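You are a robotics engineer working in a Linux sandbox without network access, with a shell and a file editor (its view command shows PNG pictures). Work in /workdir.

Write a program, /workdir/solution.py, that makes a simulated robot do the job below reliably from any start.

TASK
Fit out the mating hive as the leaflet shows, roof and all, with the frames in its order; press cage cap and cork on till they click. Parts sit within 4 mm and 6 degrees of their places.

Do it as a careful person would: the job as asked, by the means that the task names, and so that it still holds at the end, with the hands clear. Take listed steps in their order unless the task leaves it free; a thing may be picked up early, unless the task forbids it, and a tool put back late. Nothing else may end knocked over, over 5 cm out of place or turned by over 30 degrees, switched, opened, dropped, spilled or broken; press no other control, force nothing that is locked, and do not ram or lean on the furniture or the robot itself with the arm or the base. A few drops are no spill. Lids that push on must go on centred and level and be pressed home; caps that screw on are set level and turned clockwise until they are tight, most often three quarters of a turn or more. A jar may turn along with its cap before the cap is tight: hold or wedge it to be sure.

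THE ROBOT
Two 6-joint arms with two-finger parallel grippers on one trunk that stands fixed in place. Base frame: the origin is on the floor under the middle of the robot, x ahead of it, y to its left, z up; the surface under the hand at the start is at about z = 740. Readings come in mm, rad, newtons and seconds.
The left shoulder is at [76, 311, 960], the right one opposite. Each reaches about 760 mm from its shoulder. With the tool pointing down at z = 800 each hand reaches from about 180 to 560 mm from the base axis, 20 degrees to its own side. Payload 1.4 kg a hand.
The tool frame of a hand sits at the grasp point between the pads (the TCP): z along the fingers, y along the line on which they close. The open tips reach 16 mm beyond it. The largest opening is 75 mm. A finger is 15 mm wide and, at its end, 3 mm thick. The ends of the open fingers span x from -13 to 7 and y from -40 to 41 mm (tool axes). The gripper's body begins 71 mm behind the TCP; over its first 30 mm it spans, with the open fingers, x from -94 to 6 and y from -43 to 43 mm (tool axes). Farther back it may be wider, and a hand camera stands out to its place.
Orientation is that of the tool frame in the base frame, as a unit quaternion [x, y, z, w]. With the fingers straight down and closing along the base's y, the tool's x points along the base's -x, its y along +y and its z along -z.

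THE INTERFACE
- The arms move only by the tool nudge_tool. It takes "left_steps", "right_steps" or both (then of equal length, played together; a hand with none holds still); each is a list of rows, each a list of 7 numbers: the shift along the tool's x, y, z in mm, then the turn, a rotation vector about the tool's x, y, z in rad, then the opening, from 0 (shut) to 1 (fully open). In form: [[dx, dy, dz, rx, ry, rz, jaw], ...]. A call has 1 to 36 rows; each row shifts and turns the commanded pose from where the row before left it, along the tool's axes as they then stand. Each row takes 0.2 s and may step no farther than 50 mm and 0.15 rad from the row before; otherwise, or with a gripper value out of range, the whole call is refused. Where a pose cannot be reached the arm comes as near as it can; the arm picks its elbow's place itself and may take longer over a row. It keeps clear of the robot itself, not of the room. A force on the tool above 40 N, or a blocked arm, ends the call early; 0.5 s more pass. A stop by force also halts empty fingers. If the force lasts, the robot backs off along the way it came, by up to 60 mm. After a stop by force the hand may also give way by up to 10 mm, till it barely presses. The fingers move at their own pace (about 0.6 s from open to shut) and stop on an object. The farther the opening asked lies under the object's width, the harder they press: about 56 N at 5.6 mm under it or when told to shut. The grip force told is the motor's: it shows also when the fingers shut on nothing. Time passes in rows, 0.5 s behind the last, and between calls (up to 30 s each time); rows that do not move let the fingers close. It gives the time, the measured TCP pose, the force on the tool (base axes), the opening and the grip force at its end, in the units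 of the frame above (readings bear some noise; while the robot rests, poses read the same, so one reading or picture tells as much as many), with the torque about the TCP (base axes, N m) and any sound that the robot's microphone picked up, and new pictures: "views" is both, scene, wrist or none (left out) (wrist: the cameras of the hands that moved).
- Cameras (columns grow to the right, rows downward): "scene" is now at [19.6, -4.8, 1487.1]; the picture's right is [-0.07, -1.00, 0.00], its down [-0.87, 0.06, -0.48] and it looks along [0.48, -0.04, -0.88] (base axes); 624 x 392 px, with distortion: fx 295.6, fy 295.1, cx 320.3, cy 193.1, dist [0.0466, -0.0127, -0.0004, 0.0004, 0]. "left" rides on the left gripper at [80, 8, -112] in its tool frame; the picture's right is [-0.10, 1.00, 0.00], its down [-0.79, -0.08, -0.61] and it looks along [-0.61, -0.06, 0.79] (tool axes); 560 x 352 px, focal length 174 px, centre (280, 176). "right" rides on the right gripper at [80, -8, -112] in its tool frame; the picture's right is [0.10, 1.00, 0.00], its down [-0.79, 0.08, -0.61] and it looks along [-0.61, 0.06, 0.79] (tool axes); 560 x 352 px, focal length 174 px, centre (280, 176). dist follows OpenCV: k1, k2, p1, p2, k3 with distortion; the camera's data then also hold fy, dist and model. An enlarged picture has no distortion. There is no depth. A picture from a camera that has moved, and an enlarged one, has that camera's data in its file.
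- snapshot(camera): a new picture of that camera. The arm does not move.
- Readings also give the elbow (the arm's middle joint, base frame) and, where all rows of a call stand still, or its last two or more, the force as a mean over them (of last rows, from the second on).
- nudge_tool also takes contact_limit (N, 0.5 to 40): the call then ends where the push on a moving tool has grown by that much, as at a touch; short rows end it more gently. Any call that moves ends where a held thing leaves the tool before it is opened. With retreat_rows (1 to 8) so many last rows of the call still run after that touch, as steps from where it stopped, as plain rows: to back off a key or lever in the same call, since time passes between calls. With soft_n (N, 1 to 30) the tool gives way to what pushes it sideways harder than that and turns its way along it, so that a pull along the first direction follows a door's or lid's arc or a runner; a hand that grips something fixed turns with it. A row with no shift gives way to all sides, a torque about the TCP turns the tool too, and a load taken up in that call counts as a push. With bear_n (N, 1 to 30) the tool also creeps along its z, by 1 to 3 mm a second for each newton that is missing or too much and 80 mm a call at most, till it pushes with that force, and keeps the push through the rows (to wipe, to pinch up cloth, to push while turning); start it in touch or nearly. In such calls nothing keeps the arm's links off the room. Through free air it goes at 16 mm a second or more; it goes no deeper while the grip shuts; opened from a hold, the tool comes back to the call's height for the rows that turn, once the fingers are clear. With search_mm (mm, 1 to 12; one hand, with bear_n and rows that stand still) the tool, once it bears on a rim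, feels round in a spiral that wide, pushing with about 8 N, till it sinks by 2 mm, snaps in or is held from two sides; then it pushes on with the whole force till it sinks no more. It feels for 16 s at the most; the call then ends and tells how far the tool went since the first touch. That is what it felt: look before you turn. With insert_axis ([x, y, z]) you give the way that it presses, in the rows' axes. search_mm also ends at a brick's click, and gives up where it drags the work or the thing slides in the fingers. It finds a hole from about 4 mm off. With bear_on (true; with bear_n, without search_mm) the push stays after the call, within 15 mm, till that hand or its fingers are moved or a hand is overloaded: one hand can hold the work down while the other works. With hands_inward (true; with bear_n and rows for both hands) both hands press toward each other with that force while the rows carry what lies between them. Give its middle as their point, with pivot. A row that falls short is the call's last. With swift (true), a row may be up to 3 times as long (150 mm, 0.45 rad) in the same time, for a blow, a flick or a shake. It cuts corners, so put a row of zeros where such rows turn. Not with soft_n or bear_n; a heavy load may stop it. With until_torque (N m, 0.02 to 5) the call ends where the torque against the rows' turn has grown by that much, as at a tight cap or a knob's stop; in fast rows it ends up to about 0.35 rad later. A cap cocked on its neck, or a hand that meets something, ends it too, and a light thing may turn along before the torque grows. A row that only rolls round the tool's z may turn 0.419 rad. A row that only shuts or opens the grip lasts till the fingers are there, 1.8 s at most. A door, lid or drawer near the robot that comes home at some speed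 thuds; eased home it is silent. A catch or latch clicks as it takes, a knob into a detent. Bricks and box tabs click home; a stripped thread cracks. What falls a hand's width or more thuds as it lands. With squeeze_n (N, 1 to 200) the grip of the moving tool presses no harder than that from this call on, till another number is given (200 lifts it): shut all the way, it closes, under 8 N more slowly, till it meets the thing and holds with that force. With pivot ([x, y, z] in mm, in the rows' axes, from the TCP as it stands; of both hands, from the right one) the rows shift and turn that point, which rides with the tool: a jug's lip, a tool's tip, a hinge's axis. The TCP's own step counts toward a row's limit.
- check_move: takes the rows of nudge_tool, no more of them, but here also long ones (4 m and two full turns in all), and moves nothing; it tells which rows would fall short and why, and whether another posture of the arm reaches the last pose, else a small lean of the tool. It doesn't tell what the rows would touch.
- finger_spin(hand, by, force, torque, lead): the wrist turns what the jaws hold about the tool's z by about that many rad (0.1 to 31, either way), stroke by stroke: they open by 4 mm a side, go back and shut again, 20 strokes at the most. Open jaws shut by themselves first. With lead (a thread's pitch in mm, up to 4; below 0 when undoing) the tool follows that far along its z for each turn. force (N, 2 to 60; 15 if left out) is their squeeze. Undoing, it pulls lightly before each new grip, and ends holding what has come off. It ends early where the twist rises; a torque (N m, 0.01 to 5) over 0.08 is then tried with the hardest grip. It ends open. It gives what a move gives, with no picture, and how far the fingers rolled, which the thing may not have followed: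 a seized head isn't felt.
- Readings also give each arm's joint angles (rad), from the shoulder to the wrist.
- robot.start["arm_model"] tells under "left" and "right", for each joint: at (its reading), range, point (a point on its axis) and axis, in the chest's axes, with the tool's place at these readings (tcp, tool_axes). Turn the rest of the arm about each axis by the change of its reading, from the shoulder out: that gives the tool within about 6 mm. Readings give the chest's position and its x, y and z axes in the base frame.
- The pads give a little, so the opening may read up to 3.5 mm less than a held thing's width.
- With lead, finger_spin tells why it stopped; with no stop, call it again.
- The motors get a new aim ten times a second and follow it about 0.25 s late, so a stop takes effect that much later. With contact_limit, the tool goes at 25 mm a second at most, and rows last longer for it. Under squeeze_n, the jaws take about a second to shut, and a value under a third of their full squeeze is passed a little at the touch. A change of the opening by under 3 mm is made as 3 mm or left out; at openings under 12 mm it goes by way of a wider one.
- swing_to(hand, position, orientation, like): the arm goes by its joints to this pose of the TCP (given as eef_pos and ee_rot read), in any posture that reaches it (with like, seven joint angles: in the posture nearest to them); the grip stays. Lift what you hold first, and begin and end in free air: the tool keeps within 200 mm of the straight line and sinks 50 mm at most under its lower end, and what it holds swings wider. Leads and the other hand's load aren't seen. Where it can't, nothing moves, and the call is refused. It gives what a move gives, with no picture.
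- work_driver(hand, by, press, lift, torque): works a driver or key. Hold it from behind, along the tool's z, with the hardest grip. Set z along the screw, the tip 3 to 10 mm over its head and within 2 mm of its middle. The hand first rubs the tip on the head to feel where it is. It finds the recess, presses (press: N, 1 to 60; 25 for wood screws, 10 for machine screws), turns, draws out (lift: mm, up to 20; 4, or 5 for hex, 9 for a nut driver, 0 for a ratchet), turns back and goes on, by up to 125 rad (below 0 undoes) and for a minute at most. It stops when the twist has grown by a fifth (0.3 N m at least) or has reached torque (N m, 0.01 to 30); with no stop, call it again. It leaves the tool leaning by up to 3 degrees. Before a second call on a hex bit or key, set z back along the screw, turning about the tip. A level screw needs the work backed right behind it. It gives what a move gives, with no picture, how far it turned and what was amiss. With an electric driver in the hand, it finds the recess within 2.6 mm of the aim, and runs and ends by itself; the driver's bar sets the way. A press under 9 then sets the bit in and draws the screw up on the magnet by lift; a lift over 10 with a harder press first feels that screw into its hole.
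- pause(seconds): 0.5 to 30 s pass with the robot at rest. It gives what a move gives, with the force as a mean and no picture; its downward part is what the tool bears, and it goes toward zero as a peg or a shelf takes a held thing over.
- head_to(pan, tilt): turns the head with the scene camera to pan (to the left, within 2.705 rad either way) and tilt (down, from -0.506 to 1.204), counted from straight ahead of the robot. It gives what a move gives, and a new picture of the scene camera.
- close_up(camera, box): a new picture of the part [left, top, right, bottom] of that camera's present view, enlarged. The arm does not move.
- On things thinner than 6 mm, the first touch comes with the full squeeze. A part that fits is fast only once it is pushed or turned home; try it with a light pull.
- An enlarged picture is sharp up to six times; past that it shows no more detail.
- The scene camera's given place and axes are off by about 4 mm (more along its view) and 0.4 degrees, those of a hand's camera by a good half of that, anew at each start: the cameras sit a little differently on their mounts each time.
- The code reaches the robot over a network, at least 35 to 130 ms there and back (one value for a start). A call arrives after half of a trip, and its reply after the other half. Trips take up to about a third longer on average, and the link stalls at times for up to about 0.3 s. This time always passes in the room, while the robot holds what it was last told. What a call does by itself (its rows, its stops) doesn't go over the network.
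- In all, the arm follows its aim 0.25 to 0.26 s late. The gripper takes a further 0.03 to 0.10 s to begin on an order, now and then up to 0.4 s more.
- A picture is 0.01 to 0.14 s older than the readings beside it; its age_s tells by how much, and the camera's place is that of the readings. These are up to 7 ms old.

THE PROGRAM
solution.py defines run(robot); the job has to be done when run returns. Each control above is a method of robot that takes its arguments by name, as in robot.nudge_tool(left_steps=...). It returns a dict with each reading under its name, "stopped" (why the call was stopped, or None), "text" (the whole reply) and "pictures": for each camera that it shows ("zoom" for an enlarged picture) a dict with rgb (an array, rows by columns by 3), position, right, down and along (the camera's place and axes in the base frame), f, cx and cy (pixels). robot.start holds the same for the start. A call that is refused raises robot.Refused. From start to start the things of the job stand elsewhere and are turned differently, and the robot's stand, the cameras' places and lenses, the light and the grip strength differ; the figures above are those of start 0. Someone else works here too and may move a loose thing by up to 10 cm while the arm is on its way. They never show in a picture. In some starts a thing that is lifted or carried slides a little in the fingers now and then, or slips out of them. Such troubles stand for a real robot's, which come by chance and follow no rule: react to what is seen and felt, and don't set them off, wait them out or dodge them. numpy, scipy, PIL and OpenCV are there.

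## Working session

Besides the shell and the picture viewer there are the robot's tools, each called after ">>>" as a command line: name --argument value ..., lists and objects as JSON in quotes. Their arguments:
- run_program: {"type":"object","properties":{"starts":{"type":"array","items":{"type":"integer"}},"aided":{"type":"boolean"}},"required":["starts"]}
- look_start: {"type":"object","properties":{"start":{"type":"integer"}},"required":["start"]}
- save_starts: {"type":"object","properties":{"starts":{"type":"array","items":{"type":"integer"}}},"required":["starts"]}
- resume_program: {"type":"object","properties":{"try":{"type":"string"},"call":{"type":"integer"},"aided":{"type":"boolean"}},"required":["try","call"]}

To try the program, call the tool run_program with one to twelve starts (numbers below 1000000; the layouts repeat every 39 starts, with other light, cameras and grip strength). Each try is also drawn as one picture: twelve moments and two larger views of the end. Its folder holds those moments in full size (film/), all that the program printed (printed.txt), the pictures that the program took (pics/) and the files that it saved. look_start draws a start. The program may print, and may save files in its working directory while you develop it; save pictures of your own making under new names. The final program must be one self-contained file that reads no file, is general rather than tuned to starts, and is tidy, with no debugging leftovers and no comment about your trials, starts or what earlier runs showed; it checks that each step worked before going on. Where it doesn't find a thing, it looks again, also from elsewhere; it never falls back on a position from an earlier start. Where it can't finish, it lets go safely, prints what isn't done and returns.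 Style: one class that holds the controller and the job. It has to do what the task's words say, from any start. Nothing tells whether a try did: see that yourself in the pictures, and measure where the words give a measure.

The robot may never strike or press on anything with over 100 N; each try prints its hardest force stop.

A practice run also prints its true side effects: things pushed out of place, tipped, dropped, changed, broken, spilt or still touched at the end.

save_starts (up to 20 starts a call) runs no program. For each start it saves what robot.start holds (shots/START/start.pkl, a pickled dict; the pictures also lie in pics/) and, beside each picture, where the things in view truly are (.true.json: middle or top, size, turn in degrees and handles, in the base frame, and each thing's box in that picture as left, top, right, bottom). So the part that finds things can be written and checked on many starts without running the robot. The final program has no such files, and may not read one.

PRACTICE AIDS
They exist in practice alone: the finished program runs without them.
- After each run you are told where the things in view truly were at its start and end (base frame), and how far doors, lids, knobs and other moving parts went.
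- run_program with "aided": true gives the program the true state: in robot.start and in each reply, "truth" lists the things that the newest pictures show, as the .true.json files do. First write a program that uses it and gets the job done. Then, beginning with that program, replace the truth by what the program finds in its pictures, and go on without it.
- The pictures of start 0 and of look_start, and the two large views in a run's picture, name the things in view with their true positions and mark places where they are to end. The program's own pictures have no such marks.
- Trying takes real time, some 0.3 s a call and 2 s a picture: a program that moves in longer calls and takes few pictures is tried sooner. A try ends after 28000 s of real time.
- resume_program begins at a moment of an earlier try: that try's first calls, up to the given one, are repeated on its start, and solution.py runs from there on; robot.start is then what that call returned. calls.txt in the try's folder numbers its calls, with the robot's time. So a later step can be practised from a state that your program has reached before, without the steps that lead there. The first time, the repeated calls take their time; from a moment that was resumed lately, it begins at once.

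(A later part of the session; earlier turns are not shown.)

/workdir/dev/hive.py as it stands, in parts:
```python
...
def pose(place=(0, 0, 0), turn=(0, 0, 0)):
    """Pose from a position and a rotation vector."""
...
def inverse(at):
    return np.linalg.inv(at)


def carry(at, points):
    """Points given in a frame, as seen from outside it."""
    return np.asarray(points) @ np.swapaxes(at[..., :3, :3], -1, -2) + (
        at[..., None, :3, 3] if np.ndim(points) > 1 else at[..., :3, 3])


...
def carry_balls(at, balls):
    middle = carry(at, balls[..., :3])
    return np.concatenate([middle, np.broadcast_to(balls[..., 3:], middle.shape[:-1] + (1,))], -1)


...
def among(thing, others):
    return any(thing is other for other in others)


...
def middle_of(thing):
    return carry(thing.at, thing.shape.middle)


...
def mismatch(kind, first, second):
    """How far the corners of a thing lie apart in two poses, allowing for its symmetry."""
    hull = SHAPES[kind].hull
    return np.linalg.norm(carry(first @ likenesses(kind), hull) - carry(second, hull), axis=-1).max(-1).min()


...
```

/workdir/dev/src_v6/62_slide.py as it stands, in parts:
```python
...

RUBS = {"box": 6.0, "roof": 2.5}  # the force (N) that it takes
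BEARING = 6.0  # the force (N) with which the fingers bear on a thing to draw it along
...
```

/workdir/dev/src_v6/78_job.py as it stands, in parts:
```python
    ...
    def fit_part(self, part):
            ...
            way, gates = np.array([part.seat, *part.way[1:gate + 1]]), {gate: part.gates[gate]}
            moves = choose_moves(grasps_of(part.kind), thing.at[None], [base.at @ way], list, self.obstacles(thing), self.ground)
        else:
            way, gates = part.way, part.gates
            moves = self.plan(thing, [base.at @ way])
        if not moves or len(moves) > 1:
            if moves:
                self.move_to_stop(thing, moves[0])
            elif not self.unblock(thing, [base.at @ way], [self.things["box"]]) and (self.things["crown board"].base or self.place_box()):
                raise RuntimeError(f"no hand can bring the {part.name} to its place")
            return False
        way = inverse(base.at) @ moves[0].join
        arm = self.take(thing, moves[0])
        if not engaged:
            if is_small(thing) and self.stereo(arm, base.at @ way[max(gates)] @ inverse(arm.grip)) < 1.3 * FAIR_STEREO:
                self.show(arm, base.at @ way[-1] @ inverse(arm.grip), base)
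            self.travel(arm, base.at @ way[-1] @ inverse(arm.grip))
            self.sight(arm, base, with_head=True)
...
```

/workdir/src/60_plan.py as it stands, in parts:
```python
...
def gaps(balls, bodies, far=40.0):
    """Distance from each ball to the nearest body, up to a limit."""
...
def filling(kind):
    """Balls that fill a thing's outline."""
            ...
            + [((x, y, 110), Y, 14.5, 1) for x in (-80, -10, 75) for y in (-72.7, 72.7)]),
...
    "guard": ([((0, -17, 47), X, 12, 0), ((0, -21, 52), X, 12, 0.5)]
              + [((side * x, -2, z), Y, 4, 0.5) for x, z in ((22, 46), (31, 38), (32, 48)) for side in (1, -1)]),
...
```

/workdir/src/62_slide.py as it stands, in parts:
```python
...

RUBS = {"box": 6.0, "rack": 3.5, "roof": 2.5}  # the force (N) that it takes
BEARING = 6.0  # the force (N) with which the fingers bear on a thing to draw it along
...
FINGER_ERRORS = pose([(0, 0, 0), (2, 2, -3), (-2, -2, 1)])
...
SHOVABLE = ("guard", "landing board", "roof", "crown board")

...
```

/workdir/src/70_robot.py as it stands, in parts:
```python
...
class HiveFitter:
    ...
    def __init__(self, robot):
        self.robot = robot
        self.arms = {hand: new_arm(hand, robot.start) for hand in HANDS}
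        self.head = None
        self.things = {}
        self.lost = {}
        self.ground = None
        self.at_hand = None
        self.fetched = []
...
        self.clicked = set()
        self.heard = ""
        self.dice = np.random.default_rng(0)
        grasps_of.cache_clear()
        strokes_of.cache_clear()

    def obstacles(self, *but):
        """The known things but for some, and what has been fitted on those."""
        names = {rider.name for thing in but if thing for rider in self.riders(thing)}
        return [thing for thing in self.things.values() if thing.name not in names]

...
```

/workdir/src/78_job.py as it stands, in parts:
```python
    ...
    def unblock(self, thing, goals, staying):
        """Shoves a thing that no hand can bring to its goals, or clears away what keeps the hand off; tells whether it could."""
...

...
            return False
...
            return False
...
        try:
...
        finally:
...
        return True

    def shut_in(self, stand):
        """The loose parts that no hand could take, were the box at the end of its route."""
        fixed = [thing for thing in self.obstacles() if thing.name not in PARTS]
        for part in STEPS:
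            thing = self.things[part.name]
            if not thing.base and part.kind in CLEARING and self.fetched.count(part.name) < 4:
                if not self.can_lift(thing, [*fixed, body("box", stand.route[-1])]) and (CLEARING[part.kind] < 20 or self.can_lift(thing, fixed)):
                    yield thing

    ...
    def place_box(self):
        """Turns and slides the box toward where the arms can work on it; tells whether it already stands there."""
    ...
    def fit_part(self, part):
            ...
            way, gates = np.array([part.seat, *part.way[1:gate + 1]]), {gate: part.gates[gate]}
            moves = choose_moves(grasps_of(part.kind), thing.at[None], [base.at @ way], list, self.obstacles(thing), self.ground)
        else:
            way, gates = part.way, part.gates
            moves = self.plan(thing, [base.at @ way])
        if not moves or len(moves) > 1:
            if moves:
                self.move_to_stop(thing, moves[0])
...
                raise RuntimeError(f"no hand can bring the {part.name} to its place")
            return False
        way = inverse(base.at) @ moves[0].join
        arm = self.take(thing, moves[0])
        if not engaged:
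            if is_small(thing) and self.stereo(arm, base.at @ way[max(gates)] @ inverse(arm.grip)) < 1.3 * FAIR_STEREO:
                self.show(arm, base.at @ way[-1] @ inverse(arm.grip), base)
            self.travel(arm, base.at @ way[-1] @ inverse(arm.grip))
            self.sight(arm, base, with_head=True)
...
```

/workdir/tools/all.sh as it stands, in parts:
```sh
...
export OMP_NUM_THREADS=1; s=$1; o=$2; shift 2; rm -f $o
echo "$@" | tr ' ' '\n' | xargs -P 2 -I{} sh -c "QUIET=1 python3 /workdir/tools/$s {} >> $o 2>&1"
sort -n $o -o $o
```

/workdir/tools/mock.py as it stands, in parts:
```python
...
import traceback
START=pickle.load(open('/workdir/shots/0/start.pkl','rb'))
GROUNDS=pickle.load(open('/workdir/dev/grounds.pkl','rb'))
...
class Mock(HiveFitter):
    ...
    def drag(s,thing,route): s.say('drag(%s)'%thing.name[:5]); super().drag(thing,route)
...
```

```bash
cd /workdir; cat > /tmp/e.py <<'E'
import sys; sys.path[:0]=['/workdir/tools','/workdir']; from ed import *
sub('60_plan.py','''    "guard": ([((0, -17, 47)''','''    "rack": [((x, 68.5, 89), Y, 11, abs(x) / 60) for x in (-117, -80, -40, 0, 40, 80, 117)],
    "guard": ([((0, -17, 47)''')
sub('62_slide.py','RUBS = {"box": 6.0, "roof": 2.5}','RUBS = {"box": 6.0, "rack": 3.5, "roof": 2.5}')
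sub('62_slide.py','SHOVABLE = ','RACK_LEEWAY = 35  # how far the rack may be slid and still be in its place\nSHOVABLE = ')
sub('70_robot.py','        self.fetched = []\n','        self.fetched = []\n        self.rack_slid = False\n')
sub('78_job.py','''    def shut_in(self''','''    def slide_rack(self, thing):
        """Slides the rack, just once and a little, away from a thing that it may shut in; tells whether it did."""
        rack = self.things.get("rack")
        if not rack or self.rack_slid:
            return False
        places = {other.name: carry(inverse(rack.at), middle_of(other)) for other in self.obstacles(rack)}
        hanging = [self.things[name] for name, place in places.items() if (np.abs(place[:2]) < (125, 55)).all()]
        route = rack.at @ pose(np.outer(np.linspace(0, -np.sign(places[thing.name][1]) * RACK_LEEWAY, 6), Y))
        margins = gaps(carry_balls(route, filling("rack")), self.obstacles(rack, *hanging), 0.0).min(1)
        route = route[np.minimum.accumulate(margins > margins[0] - 3)]
        if len(route) < 4 or among(thing, hanging) or np.linalg.norm(places[thing.name]) > 400:
            return False
        for other in hanging:
            other.base = "rack"
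        try:
            self.drag(rack, route)
        finally:
            self.rack_slid = mismatch("rack", rack.at, route[0]) > 10
            for other in hanging:
                other.base = None
        return True

    def shut_in(self''')
sub('78_job.py','''            elif not self.unblock(thing, [base.at @ way], [self.things["box"]]) and (self.things["crown board"].base or self.place_box()):
                raise''','''            elif not (self.unblock(thing, [base.at @ way], [self.things["box"]]) or self.slide_rack(thing)
                      or not self.things["crown board"].base and not self.place_box()):
                raise''')
E
python3 /tmp/e.py; grep -n "self.unblock" src/*.py; python3 build.py; cd tools;  timeout 570 ./all.sh mock.py /tmp/m.txt 5 11 16; cat /tmp/m.txt | cut -c1-700
```

```text
src/78_job.py:56:        return bool(moves) or self.unblock(thing, stops, staying)
src/78_job.py:152:            elif not (self.unblock(thing, [base.at @ way], [self.things["box"]]) or self.slide_rack(thing)
5 116s sim1017 looks114 stop(feede,r1) drag(box) drag(box) stop(float,l3) shove(landi,l60,-13) stop(landi,l12) stop(landi,l5) lan:l12 drag(rack) shove(guard,l80,-52) shove(guard,l100,-49) stop(guard,l7) gua:l9 gua:r2 fou:l16 bro:l13 sec:l12 hon:l11 fee:r4 flo:l9 stop(crown,r1) cro:r1 cag:l6 stop(cork,r4) cor:r3 cap:r5 draw(roof,r120,0) shove(roof,r80,18) roo:r10
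11 22s sim572 looks61 stop(float,l20) drag(box) stop(landi,r3) lan:r2 gua:l7 gua:r2 fou:l3 bro:l3 sec:l3 hon:l4 fee:l5 flo:l4 cro:r4 drag(rack) FAIL(no hand can bring the cage to its place)
16 93s sim194 looks22 stop(float,l5) stop(feede,l3) drag(box) draw(cage,r20,-0) drag(box) drag(rack) drag(box) FAIL(no hand can bring the landing board to its place)
```

```bash
cd /workdir; wc -l src/*.py; ls tools dev; cat build.py; cat tools/all.sh
```

```text
    96 src/10_geometry.py
    91 src/20_arm.py
   192 src/30_shapes.py
    58 src/35_steps.py
   261 src/40_fit.py
   320 src/50_find.py
   318 src/60_plan.py
   302 src/62_slide.py
   149 src/68_control.py
   174 src/70_robot.py
   168 src/72_look.py
   118 src/73_survey.py
   147 src/75_handle.py
    41 src/77_slide.py
   211 src/78_job.py
    65 src/79_run.py
  2711 total
dev:
__pycache__
exp1.py
exp2.py
exp3.py
exp4.py
exp5.py
exp_ctl.py
exp_probe.py
full.py
grounds.pkl
headfit.pkl
hive.py
hooks.py
kin.py
layouts.pkl
layouts2.pkl
parts.py
src_v1
src_v2
src_v3
src_v4
src_v5
src_v6
surv.py
vis.py
wristfit.pkl

tools:
a.py
all.sh
arm_ov.py
b1.py
bundle.py
cl.py
data.py
dbg.py
diag.py
ed.py
ev.sh
fr.py
fr2.py
fr3.py
fr4.py
g1.py
g2.py
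g3.py
g4.py
g5.py
jl.py
lg.sh
lk.py
looks.py
meas.py
mock.py
mont.py
p1.py
p2.py
p3.py
pr.py
prof.py
rp.py
s1.py
shv.py
st.py
stiff.py
sum.py
sum2.py
t1.py
t10.py
t2.py
t3.py
t4.py
t5.py
t6.py
t7.py
t8.py
t9.py
tab.py
tab2.py
top.py
v1.py
import glob,sys
text=''.join(open(f).read() for f in sorted(glob.glob('/workdir/src/*.py')))
open('/workdir/dev/hive.py','w').write(text)
if len(sys.argv)>1:
    open('/workdir/solution.py','w').write(text+''.join('\n\n'+open('/workdir/dev/'+a+'.py').read() for a in sys.argv[1:] if a!='clean'))
#!/bin/bash
# all.sh script out starts...
export OMP_NUM_THREADS=1; s=$1; o=$2; shift 2; rm -f $o
echo "$@" | tr ' ' '\n' | xargs -P 2 -I{} sh -c "QUIET=1 python3 /workdir/tools/$s {} >> $o 2>&1"
sort -n $o -o $o
```

```bash
cd /workdir; cat src/78_job.py src/79_run.py
```

```text
    # ------------------------------------------------------------ the job

    def stops_for(self, thing, kept_clear=(), rests=1):
        """Ways to set a thing down, in its first few rests, that leave the floor before the entrance free."""
        due = self.due()[0]
        apron = [body("apron", self.things["box"].at)] * (due in STEPS[:2] and (due.name != thing.name or bool(kept_clear)))
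        return [way for rest in rests_of(thing.kind)[:rests]
                for way in free_stops(thing.kind, rest, self.obstacles(thing), [*apron, *kept_clear], self.ground)]

    def open_ways(self, thing, ways, ignored):
        loose = [other for other in self.obstacles(thing, *ignored) if other.kind in CLEARING and not other.base]
        return [way for way in ways if gaps(carry_balls(way, filling(thing.kind)), loose).min() > 0]

    def plan(self, thing, goals, ignored=()):
        """The moves that take a thing to one of some ways, were some other things gone; None if there are none."""
        obstacles, upright = self.obstacles(thing, *ignored), thing.at[2, :3] @ rests_of(thing.kind)[0][2, :3] > 0.9
        return choose_moves(grasps_of(thing.kind), lifting_way(thing.kind, thing.at, obstacles), self.open_ways(thing, goals, ignored),
                            partial(self.stops_for, thing, rests=1 if upright else 4), obstacles, self.ground)

    @staticmethod
    def can_lift(thing, obstacles):
        return bool(best_hold(grasps_of(thing.kind), lifting_way(thing.kind, thing.at, obstacles), obstacles))

    def plan_shoves(self, thing, goals, ignored=()):
        """Strokes that bring a thing to where a hand can take it, and then the moves to its goals; None if there are none."""
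        grasps, obstacles = grasps_of(thing.kind), self.obstacles(thing, *ignored)
        goals = [way for way in self.open_ways(thing, goals, ignored) if len(goals) > 1 or best_hold(grasps, way, obstacles)]
        if not goals or corners_of(thing)[:, 2].min() > TABLE + 3:
            return None
        priors = np.tile(np.where(np.isfinite(rough_costs(grasps, turned_about(thing))).any((0, 1)), DETOUR, np.inf), (2, 1))
        if len(goals) == 1:
            balls = carry_balls(goals[0][0] @ grasps.tools, hand_balls("left", grasps.widths + 9))
            suited = np.isfinite(rough_costs(grasps, goals)[0]) & (gaps(balls, obstacles).min(1) > 1)
            priors -= DETOUR * np.repeat(suited.reshape(2, -1, grasps.alike).any(2), grasps.alike, axis=1)
        chains = ((chain, body(thing.kind, chain[-1].poses[-1], thing.name))
                  for chain in choose_shoves(thing, priors + grasps.costs, obstacles, self.ground))
        for _, (chain, shoved_thing) in zip(range(8), (pair for pair in chains if self.can_lift(pair[1], obstacles))):
            moves = self.plan(shoved_thing, goals, ignored)
            if moves:
                return chain + moves
        return None

    def move_to_stop(self, thing, move):
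        self.set_down(self.take(thing, move), move.join, move.openings[1])

    def clear_away(self, thing, kept_clear, staying):
        """Takes a loose thing a step toward a place where it is out of the way; tells whether it could."""
        if thing.kind == "box":
            stand = choose_stand(self.things, self.ground, staying, kept_clear)
            return len(stand.route) > 1 and self.move_box(stand, staying)
        stops = self.stops_for(thing, kept_clear) or self.stops_for(thing, kept_clear[-2:])
        moves = self.plan(thing, stops)
        if moves:
            self.move_to_stop(thing, moves[0])
        return bool(moves) or self.unblock(thing, stops, staying)

    def unblock(self, thing, goals, staying):
        """Shoves a thing that no hand can bring to its goals, or clears away what keeps the hand off; tells whether it could."""
        ends = np.array([[*middle_of(thing), 0], *[[*way[-1, :3, 3], 0] for way in goals if len(goals) == 1]])
        near = [other for other in self.obstacles(thing, *staying) if not other.base and gaps(ends, [other], 240.0).min() < 240]
        loose = sorted((other for other in near if other.kind in CLEARING), key=lambda other: -CLEARING[other.kind])
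        boxes = [other for other in near if other.kind == "box"]
        planners = [self.plan, self.plan_shoves]
        for ignored, planner in list(product([[], *filter(None, (loose, boxes and boxes + loose))], planners))[1:]:
            found = planner(thing, goals, ignored)
            if not found:
                continue
            aside = [other for other in ignored if gaps(carry_balls(other.at, filling(other.kind)), lanes_of(thing, found)).min() > 5]
            for spared in [aside, *([other] for other in ignored)]:
                fewer = [other for other in ignored if not among(other, spared)]
                without = 0 < len(fewer) < len(ignored) and planner(thing, goals, fewer)
                ignored, found = (fewer, without) if without else (ignored, found)
            if not ignored:
                self.shove(thing, found[0])
                return True
            if len(staying) < 3 and any(self.clear_away(other, lanes_of(thing, found), [*staying, thing]) for other in ignored[::-1]):
                return True
        return False

    def slide_rack(self, thing):
        """Slides the rack, just once and a little, away from a thing that it may shut in; tells whether it did."""
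        rack = self.things.get("rack")
        if not rack or self.rack_slid:
            return False
        places = {other.name: carry(inverse(rack.at), middle_of(other)) for other in self.obstacles(rack)}
        hanging = [self.things[name] for name, place in places.items() if (np.abs(place[:2]) < (125, 55)).all()]
        route = rack.at @ pose(np.outer(np.linspace(0, -np.sign(places[thing.name][1]) * RACK_LEEWAY, 6), Y))
        margins = gaps(carry_balls(route, filling("rack")), self.obstacles(rack, *hanging), 0.0).min(1)
        route = route[np.minimum.accumulate(margins > margins[0] - 3)]
        if len(route) < 4 or among(thing, hanging) or np.linalg.norm(places[thing.name]) > 400:
            return False
        for other in hanging:
            other.base = "rack"
        try:
            self.drag(rack, route)
        finally:
            self.rack_slid = mismatch("rack", rack.at, route[0]) > 10
            for other in hanging:
                other.base = None
        return True

    def shut_in(self, stand):
        """The loose parts that no hand could take, were the box at the end of its route."""
        fixed = [thing for thing in self.obstacles() if thing.name not in PARTS]
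        for part in STEPS:
            thing = self.things[part.name]
            if not thing.base and part.kind in CLEARING and self.fetched.count(part.name) < 4:
                if not self.can_lift(thing, [*fixed, body("box", stand.route[-1])]) and (CLEARING[part.kind] < 20 or self.can_lift(thing, fixed)):
                    yield thing

    def move_box(self, stand, staying, fetched=()):
        """Clears one thing out of the box's way, or else slides the box along its route; tells whether it could."""
        kept_clear = [body("box", at) for at in stand.route] + [body("apron", stand.route[-1])]
        for thing in [*stand.blockers, *fetched]:
            self.fetched.append(thing.name)
            if self.clear_away(thing, kept_clear, staying and [*staying, self.things["box"]]):
                return True
        if len(stand.route) > 1 and not stand.blockers:
            self.drag(self.things["box"], smoothed(stand.route))
            return True
        return False

    def place_box(self):
        """Turns and slides the box toward where the arms can work on it; tells whether it already stands there."""
        stuck = []
        while len(stuck) < 4:
            stand = choose_stand(self.things, self.ground, stuck)
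            if self.move_box(stand, [], [] if stuck else list(self.shut_in(stand))):
                return False
            if not stand.blockers:
                break
            stuck += stand.blockers
        return True

    def fit_part(self, part):
        """Takes a part a step toward its seat; tells whether it is there."""
        thing, base = self.things[part.name], self.things[part.base]
        seat, gate = base.at @ part.seat, min(part.gates)
        shift, turn = off_seat(part.kind, thing.at, seat)
        engaged = (np.linalg.norm(turn) < 22 * DEG and np.linalg.norm(np.cross(shift, part.outward)) < 13
                   and np.linalg.norm(shift) < part.depth + 8)
        if engaged:
            way, gates = np.array([part.seat, *part.way[1:gate + 1]]), {gate: part.gates[gate]}
            moves = choose_moves(grasps_of(part.kind), thing.at[None], [base.at @ way], list, self.obstacles(thing), self.ground)
        else:
            way, gates = part.way, part.gates
            moves = self.plan(thing, [base.at @ way])
        if not moves or len(moves) > 1:
            if moves:
                self.move_to_stop(thing, moves[0])
            elif not (self.unblock(thing, [base.at @ way], [self.things["box"]]) or self.slide_rack(thing)
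                      or not self.things["crown board"].base and not self.place_box()):
                raise RuntimeError(f"no hand can bring the {part.name} to its place")
            return False
        way = inverse(base.at) @ moves[0].join
        arm = self.take(thing, moves[0])
        if not engaged:
            if is_small(thing) and self.stereo(arm, base.at @ way[max(gates)] @ inverse(arm.grip)) < 1.3 * FAIR_STEREO:
                self.show(arm, base.at @ way[-1] @ inverse(arm.grip), base)
            self.travel(arm, base.at @ way[-1] @ inverse(arm.grip))
            self.sight(arm, base, with_head=True)
            self.glide(arm, base.at @ way[:max(gates):-1] @ inverse(arm.grip))
        self.insert(arm, part, way, gates, engaged and shift @ part.outward > 2.5)
        self.let_go(arm, moves[0].openings[1])
        return self.inspect(part, arm)

    def sits_right(self, part):
        """Tells whether a part is on its seat, as far as it is known, and if so notes that it is fitted."""
        thing, seat = self.things[part.name], self.things[part.base].at @ part.seat
        shift, turn = off_seat(part.kind, thing.at, seat)
        shift -= min(shift @ part.outward, 0) * part.outward
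        level = np.abs(carry(thing.at, thing.shape.hull)[:, 2] - carry(seat, thing.shape.hull)[:, 2]).max() < 4.5
        placed = np.linalg.norm(shift[:2]) < part.play and abs(turn[2]) * thing.shape.half[:2].max() < part.play + 0.5
        if part.push == CLICKING_PUSH:
            level, placed, shift = part.name in self.clicked, np.linalg.norm(shift) < 12, 0 * shift
        thing.base = part.base if level and placed else None
        if thing.base:
            self.shift(thing, nearest(part.kind, seat @ pose(shift * [1, 1, 0], turn * Z), thing.at))
        return bool(thing.base)

    def inspect(self, part, arm=None):
        """Looks at a part that has been put, in doubt also from elsewhere; tells whether it sits right."""
        thing, base = self.things[part.name], self.things[part.base]
        thing.base = None
        for again in (False, True):
            seat = nearest(part.kind, base.at @ part.seat, thing.at)
            focus, doubts = np.r_[corners_of(thing), around(seat, 30)], {"unsure": thing, "loose": True, "guesses": [seat]}
            if again:
                points = carry(seat, thing.shape.edges[:, :2].mean(1))
                arm = self.face(points, np.ones(len(points)), self.arms.values())
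                self.look(arm)
            if arm:
                shown = support(self.look(arm, focus, with_head=True, **doubts), thing)
            else:
                shown = support(self.interpret([self.head_view(np.r_[focus, corners_of(base)])], **doubts), thing)
            if (shown > 0.25 or again and part.name in self.clicked) and self.sits_right(part):
                return True
            if arm and shown > (0.2 if again else WELL_BORNE):
                return False
        self.forget(thing)
        raise RuntimeError(f"the {part.name} doesn't show at its place")

    def look_over(self, parts):
        """Inspects fitted parts once more, from the head; those that have shifted are due again."""
        for part in parts:
            if self.things[part.name].base:
                for arm in self.arms.values():
                    self.park(arm)
                self.inspect(part)
        return True

    # ------------------------------------------------------------ getting out of trouble

    def free_hand(self, arm):
        """Puts back what a hand still holds, or else opens it, and parks it."""
        if arm.parked:
            return
        self.relax(arm)
        if arm.held and arm.opening > max(arm.width - 4, 1.5) and len(arm.origin.leave) > 1:
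            way, arm.way_out = arm.way_out, []
            if len(way):
                outer = way[np.linalg.norm((way - way[0])[:, :3, 3], axis=1) > np.linalg.norm((arm.held.at - way[0])[:3, 3])]
                self.glide(arm, np.r_[outer[:-1], way[-1:]] @ inverse(arm.grip), 8, no_loads)
            self.set_down(arm, arm.origin.leave, arm.origin.openings[0])
        else:
            if arm.held and len(arm.origin.leave) > 1:
                self.forget(arm.held)
            self.let_go(arm, max(arm.jaw, arm.opening + 10))
        self.park(arm)

    def persist(self, action):
        """Repeats an action till it tells that its aim is met, recovering from troubles; tells whether it was met."""
        troubles, shaken = 0, False
        for _ in range(24):
            try:
                if shaken:
                    for arm in self.arms.values():
                        self.free_hand(arm)
                    self.survey()
                shaken, self.at_hand = False, None
                if action():
                    return True
            except RuntimeError as trouble:
                print(f"Trouble: {trouble}.")
                if self.at_hand:
                    shun(*self.at_hand)
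                troubles, shaken, self.at_hand = troubles + 1, True, None
                if troubles > 7:
                    break
        return False

    def give_up(self):
        """Leaves both hands empty and clear, as far as that can be done."""
        for arm, _ in product(self.arms.values(), range(3)):
            try:
                self.free_hand(arm)
            except RuntimeError as trouble:
                print(f"Trouble: {trouble}.")

    def due(self):
        return [part for part in STEPS if part.name not in self.things or not self.things[part.name].base]

    def run(self):
        going = self.persist(self.survey) and self.persist(self.place_box)
        for _ in range(len(STEPS) + 6):
            if going and self.due():
                part = self.due()[0]
                going = (self.persist(partial(self.fit_part, part))
                         and self.persist(partial(self.look_over, RECHECKS.get(part.name, []))))
        self.give_up()
        print("Not fitted: " + ", ".join(part.name for part in self.due()) + "." if self.due() else "The hive is fitted out.")


def run(robot):
    HiveFitter(robot).run()
```

```bash
cd /workdir; python3 build.py clean; python3 -c "import solution" ; python3 build.py hooks full; cat dev/hooks.py dev/full.py; cat tools/ev.sh tools/lg.sh
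```

```text
import pickle, time, traceback, json
np.set_printoptions(precision=1,suppress=True,linewidth=200)
KIND={'hive box':'box','mouse guard':'guard','frame feeder':'feeder','feeder float':'float','queen cage':'cage','cage cap':'cap','feed cork':'cork','hive roof':'roof','frame rack':'rack'}
def dd(A,B): return np.r_[B[:3,3]-A[:3,3],turn_of(B@inverse(A))/DEG]
def V(v,p=1): return '['+' '.join(('%.*f'%(p,x)).replace('-0.0','0').replace('.0','') if p else '%d'%round(x) for x in v)+']'
class Dev(HiveFitter):
    def __init__(s,robot):
        s.f=open('log.txt','w'); s.log=[]; s.t=0; s.n=0; s.truth=[]; s.t0=time.time(); s.looks=[]; s.np=0; s.alltruth={}
        super().__init__(robot)
    def say(s,*a): print('%d|%.0f'%(s.n,s.t),*a,file=s.f,flush=True)
    def state(s):
        return dict(things={n:(t.kind,t.at,t.base) for n,t in s.things.items()},ground=s.ground,lost=dict(s.lost),clicked=set(s.clicked),head=s.head and Record(**{**vars(s.head),'image':None}),
            arms={h:{**vars(a),'held':a.held and a.held.name,'lens':None,'origin':a.origin} for h,a in s.arms.items()},n=s.n,t=s.t)
    def restore(s,S):
        s.things={n:Record(**{**vars(body(k,at,n)),'base':b}) for n,(k,at,b) in S['things'].items()}; s.ground,s.clicked,s.head,s.n,s.lost=S['ground'],S['clicked'],S['head'],S['n'],S.get('lost',{})
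        for h,a in S['arms'].items(): vars(s.arms[h]).update({**a,'lens':s.arms[h].lens,'held':a['held'] and s.things[a['held']]})
    def order(s,control,**k):
        s.n+=1
        try: r=super().order(control,**k)
        except RuntimeError: s.n-=1; raise
        s.t=r.get('time_s',s.t); s.reply=r
        extra=[l for l in r.get('text','').split('\n') if l and not l.startswith(('time_s','left_','right_','chest','head pan','left joints','right joints','stops so far'))]
        if r.get('stopped') or (extra and control not in('snapshot','close_up','head_to')): s.say('   !',control,r.get('stopped'),extra)
        if r.get('truth') is not None and r.get('pictures'):
            s.truth=[t for t in s.truth or [] if k.get('camera')=='scene' and all(t['name']!=u['name'] for u in r['truth'])]*(s.log[-1][1] in('snapshot','close_up') if s.log else 0)+r['truth']
            for t in s.truth: s.alltruth[t['name']+(str(np.round(np.array(t['centre'])/15)) if t['name']=='brood frame' else '')]=t
        s.log.append((s.n,control,{h:(a.aim,a.q,a.opening,a.held and a.held.name,a.sag,a.slack,r.get(h+'_contact_force'),r.get(h+'_ft_torque')) for h,a in s.arms.items()},s.t))
        return r
    def force(s,arm): return V(s.reply.get(arm.hand+'_contact_force',[0]),0)
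    def true_rel(s,thing,truth=None):
        "estimate minus truth of a thing's middle, relative to the box where it is seen"
        def T(th):
            c=[t for t in truth or s.truth or [] if KIND.get(t['name'],t['name'])==th.kind]
            return min(c,key=lambda t:np.linalg.norm(t['centre']-middle_of(th))) if c else None
        t=T(thing)
        if not t: return ''
        e=middle_of(thing)-t['centre']; b=s.things.get('box'); tb=b and T(b); out='err'+V(e); tilt=np.arccos(thing.at[2,2].clip(-1,1))/DEG
        if t['tilt'] or tilt>2: out+=' tilt %s/%.0f'%(t['tilt'],tilt)
        if tb and thing is not b:
            eb=middle_of(b)-tb['centre']; loc=(np.array(t['centre'])-tb['centre'])@spin(Z,tb['yaw']*DEG)[:3,:3]+b.shape.middle-thing.shape.middle
            if np.linalg.norm(loc[:2])<150: out='rel'+V((e-eb)@b.at[:3,:3])+out[out.index(']')+1:]+' TRUE%s y%.0f'%(V(loc),wrap((t['yaw']-tb['yaw'])*DEG)/DEG)
        return out
    def interpret(s,views,carrier=None,unsure=None,loose=False,guesses=(),depth=2.5):
        pre=s.state(); r=super().interpret(views,carrier,unsure,loose,guesses,depth)
        s.looks.append(dict(n=s.n,hand=carrier and carrier.hand,pre=pre,post=s.state(),unsure=unsure and unsure.name,loose=loose,guesses=guesses,views=[Record(**{**vars(v),'image':None}) for v in r.views],truth=s.truth))
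        if not carrier: s.say('  head %.2f %s %.2f %s'%(support(r),unsure.name[:5],support(r,unsure),s.true_rel(unsure)))
        return r
    def look(s,arm,focus=None,with_head=False,**k):
        e0=tool_of(arm); g0=arm.grip if arm.held else None; s.truth=[]
        r=super().look(arm,focus,with_head,**k); ch=[t for t in [arm.held,k.get('unsure')] if t]
        s.say('  look',arm.hand[0],V(dd(e0,tool_of(arm))[:3]),'' if g0 is None else 'grip'+V(dd(pose(),inverse(arm.grip)@g0),0),'%.2f'%support(r),'st%.2f'%s.stereo(arm,tool_of(arm)) if with_head and arm.held else '',' ; '.join('%s %.2f %s'%(t.name[:5],support(r,t),s.true_rel(t)) for t in ch))
        return r
    def settle(s,arm,goal,point,weights,within,tries=5):
        m0=correction(arm,goal,point,weights).miss; n=s.n; super().settle(arm,goal,point,weights,within,tries)
        if s.n>n: s.say('  settle %.1f>%.1f/%d'%(m0,correction(arm,goal,point,weights).miss,s.n-n))
    def pinch(s,thing,move):
        s.say('PINCH',thing.name,move.hand,'cost %.1f'%move.cost,'open',V(move.openings,0),'tool',V(move.tool[:3,3],0),'z',V((thing.at@move.tool)[:3,2]*10,0),'at',V(middle_of(thing),0))
        try: return super().pinch(thing,move)
        finally: s.say('  opening',s.arms[move.hand].opening)
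    def feed(s,arm,at,point,lag=5.5):
        ok=super().feed(arm,at,point,lag); s.say('  feed','%.1f'%ok,V(dd(at,arm.held.at)),s.force(arm)); return ok
    def press(s,arm,force,till):
        a=tool_of(arm); super().press(arm,force,till); s.say('  press',V(dd(a,tool_of(arm))),s.force(arm),s.heard)
    def show(s,arm,near,base): s.say('  show'); super().show(arm,near,base)
    def edge_away(s,arm): r=super().edge_away(arm); s.say('  ! edge_away',r); return r
    def drag(s,thing,route): s.say('DRAG',thing.name,V(dd(route[0],route[-1]),0)); super().drag(thing,route)
    def shove(s,thing,st): s.say('SHOVE',thing.name,st.hand,'bearing'*st.bearing,V(middle_of(body(thing.kind,st.poses[-1]))-middle_of(thing),0),V(dd(thing.at,st.poses[-1])[5:],0)); a=thing.at; m=middle_of(thing); super().shove(thing,st); s.say('  shoved',V(middle_of(thing)-m,0),V(dd(a,thing.at)[5:],0))
    def move_to_stop(s,thing,m): s.say('STOP',thing.name,V(m.join[0,:3,3],0)); super().move_to_stop(thing,m)
    def refind(s,thing,views,reach): a=thing.at; c=super().refind(thing,views,reach); s.say('  refind',thing.name,'%.2f'%c,V(dd(a,thing.at),0),s.true_rel(thing)); return c
    def inspect(s,part,arm=None):
        ok=super().inspect(part,arm); sh,tu=off_seat(part.kind,s.things[part.name].at,s.things[part.base].at@part.seat); s.say('RESULT',part.name,ok,V(sh),V(tu/DEG)); return ok
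    def seek(s,names,views,least,*a):
        had=set(s.things); d=super().seek(names,views,least,*a); T=list(s.alltruth.values())
        new=[t for n,t in s.things.items() if n not in had]
        if new or d: s.say('  seek',' ; '.join('%s%s %.2f %s'%('?'*any(t is o for o in d),t.name[:9],credit(t.proof),s.true_rel(t,T)) for t in new+d))
        return d
    def survey(s):
        s.say('SURVEY'); first=not s.head; ok=super().survey()
        if first: s.leaf()
        return ok
    def leaf(s):
        if 'leaflet' in s.things:
            p=s.order('close_up',camera='scene',box=box_around(s.head,corners_of(s.things['leaflet']),2,6))['pictures']['zoom']; cv2.imwrite('leaf.png',p['rgb'][...,::-1])
    def persist(s,action):
        def logged():
            pickle.dump(s.state(),open('state%d.pkl'%s.n,'wb'))
            try: return action()
            except RuntimeError as e: s.say('TROUBLE',e); raise
        return super().persist(logged)
    def close(s):
        pickle.dump(dict(log=s.log,looks=s.looks),open('data.pkl','wb')); pickle.dump(s.alltruth,open('alltruth.pkl','wb')); s.say('real %.0f cpu %.0f'%(time.time()-s.t0,time.process_time()))
def main(robot,job):
    d=Dev(robot)
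    try: job(d)
    except Exception: d.say(traceback.format_exc()); print('CRASH',traceback.format_exc()[-300:])
    finally: d.close()
def run(robot): main(robot,lambda d:d.run())
#!/bin/bash
# main events only
awk -F'|' -v a=${2:-0} -v b=${3:-99999} '$1+0>=a && $1+0<=b' runs/$1/log.txt | grep -E "TROUBLE|RESULT|DRAG|SHOVE|shoved|STOP|  ! |Error|real|refind" | sed -E 's/ +/ /g; s/; the commanded pose is now the measured one//g' | cut -c1-${W:-130}
#!/bin/bash
# lg.sh run from to : condensed log between call numbers
awk -F'|' -v a=${2:-0} -v b=${3:-99999} '$1+0>=a && $1+0<=b' runs/$1/log.txt | grep -v "  seek" | sed -E 's/ ; box [0-9.]+ err.*//; s/ +/ /g; s/the commanded pose is now the measured one//g' | cut -c1-${W:-150}
```

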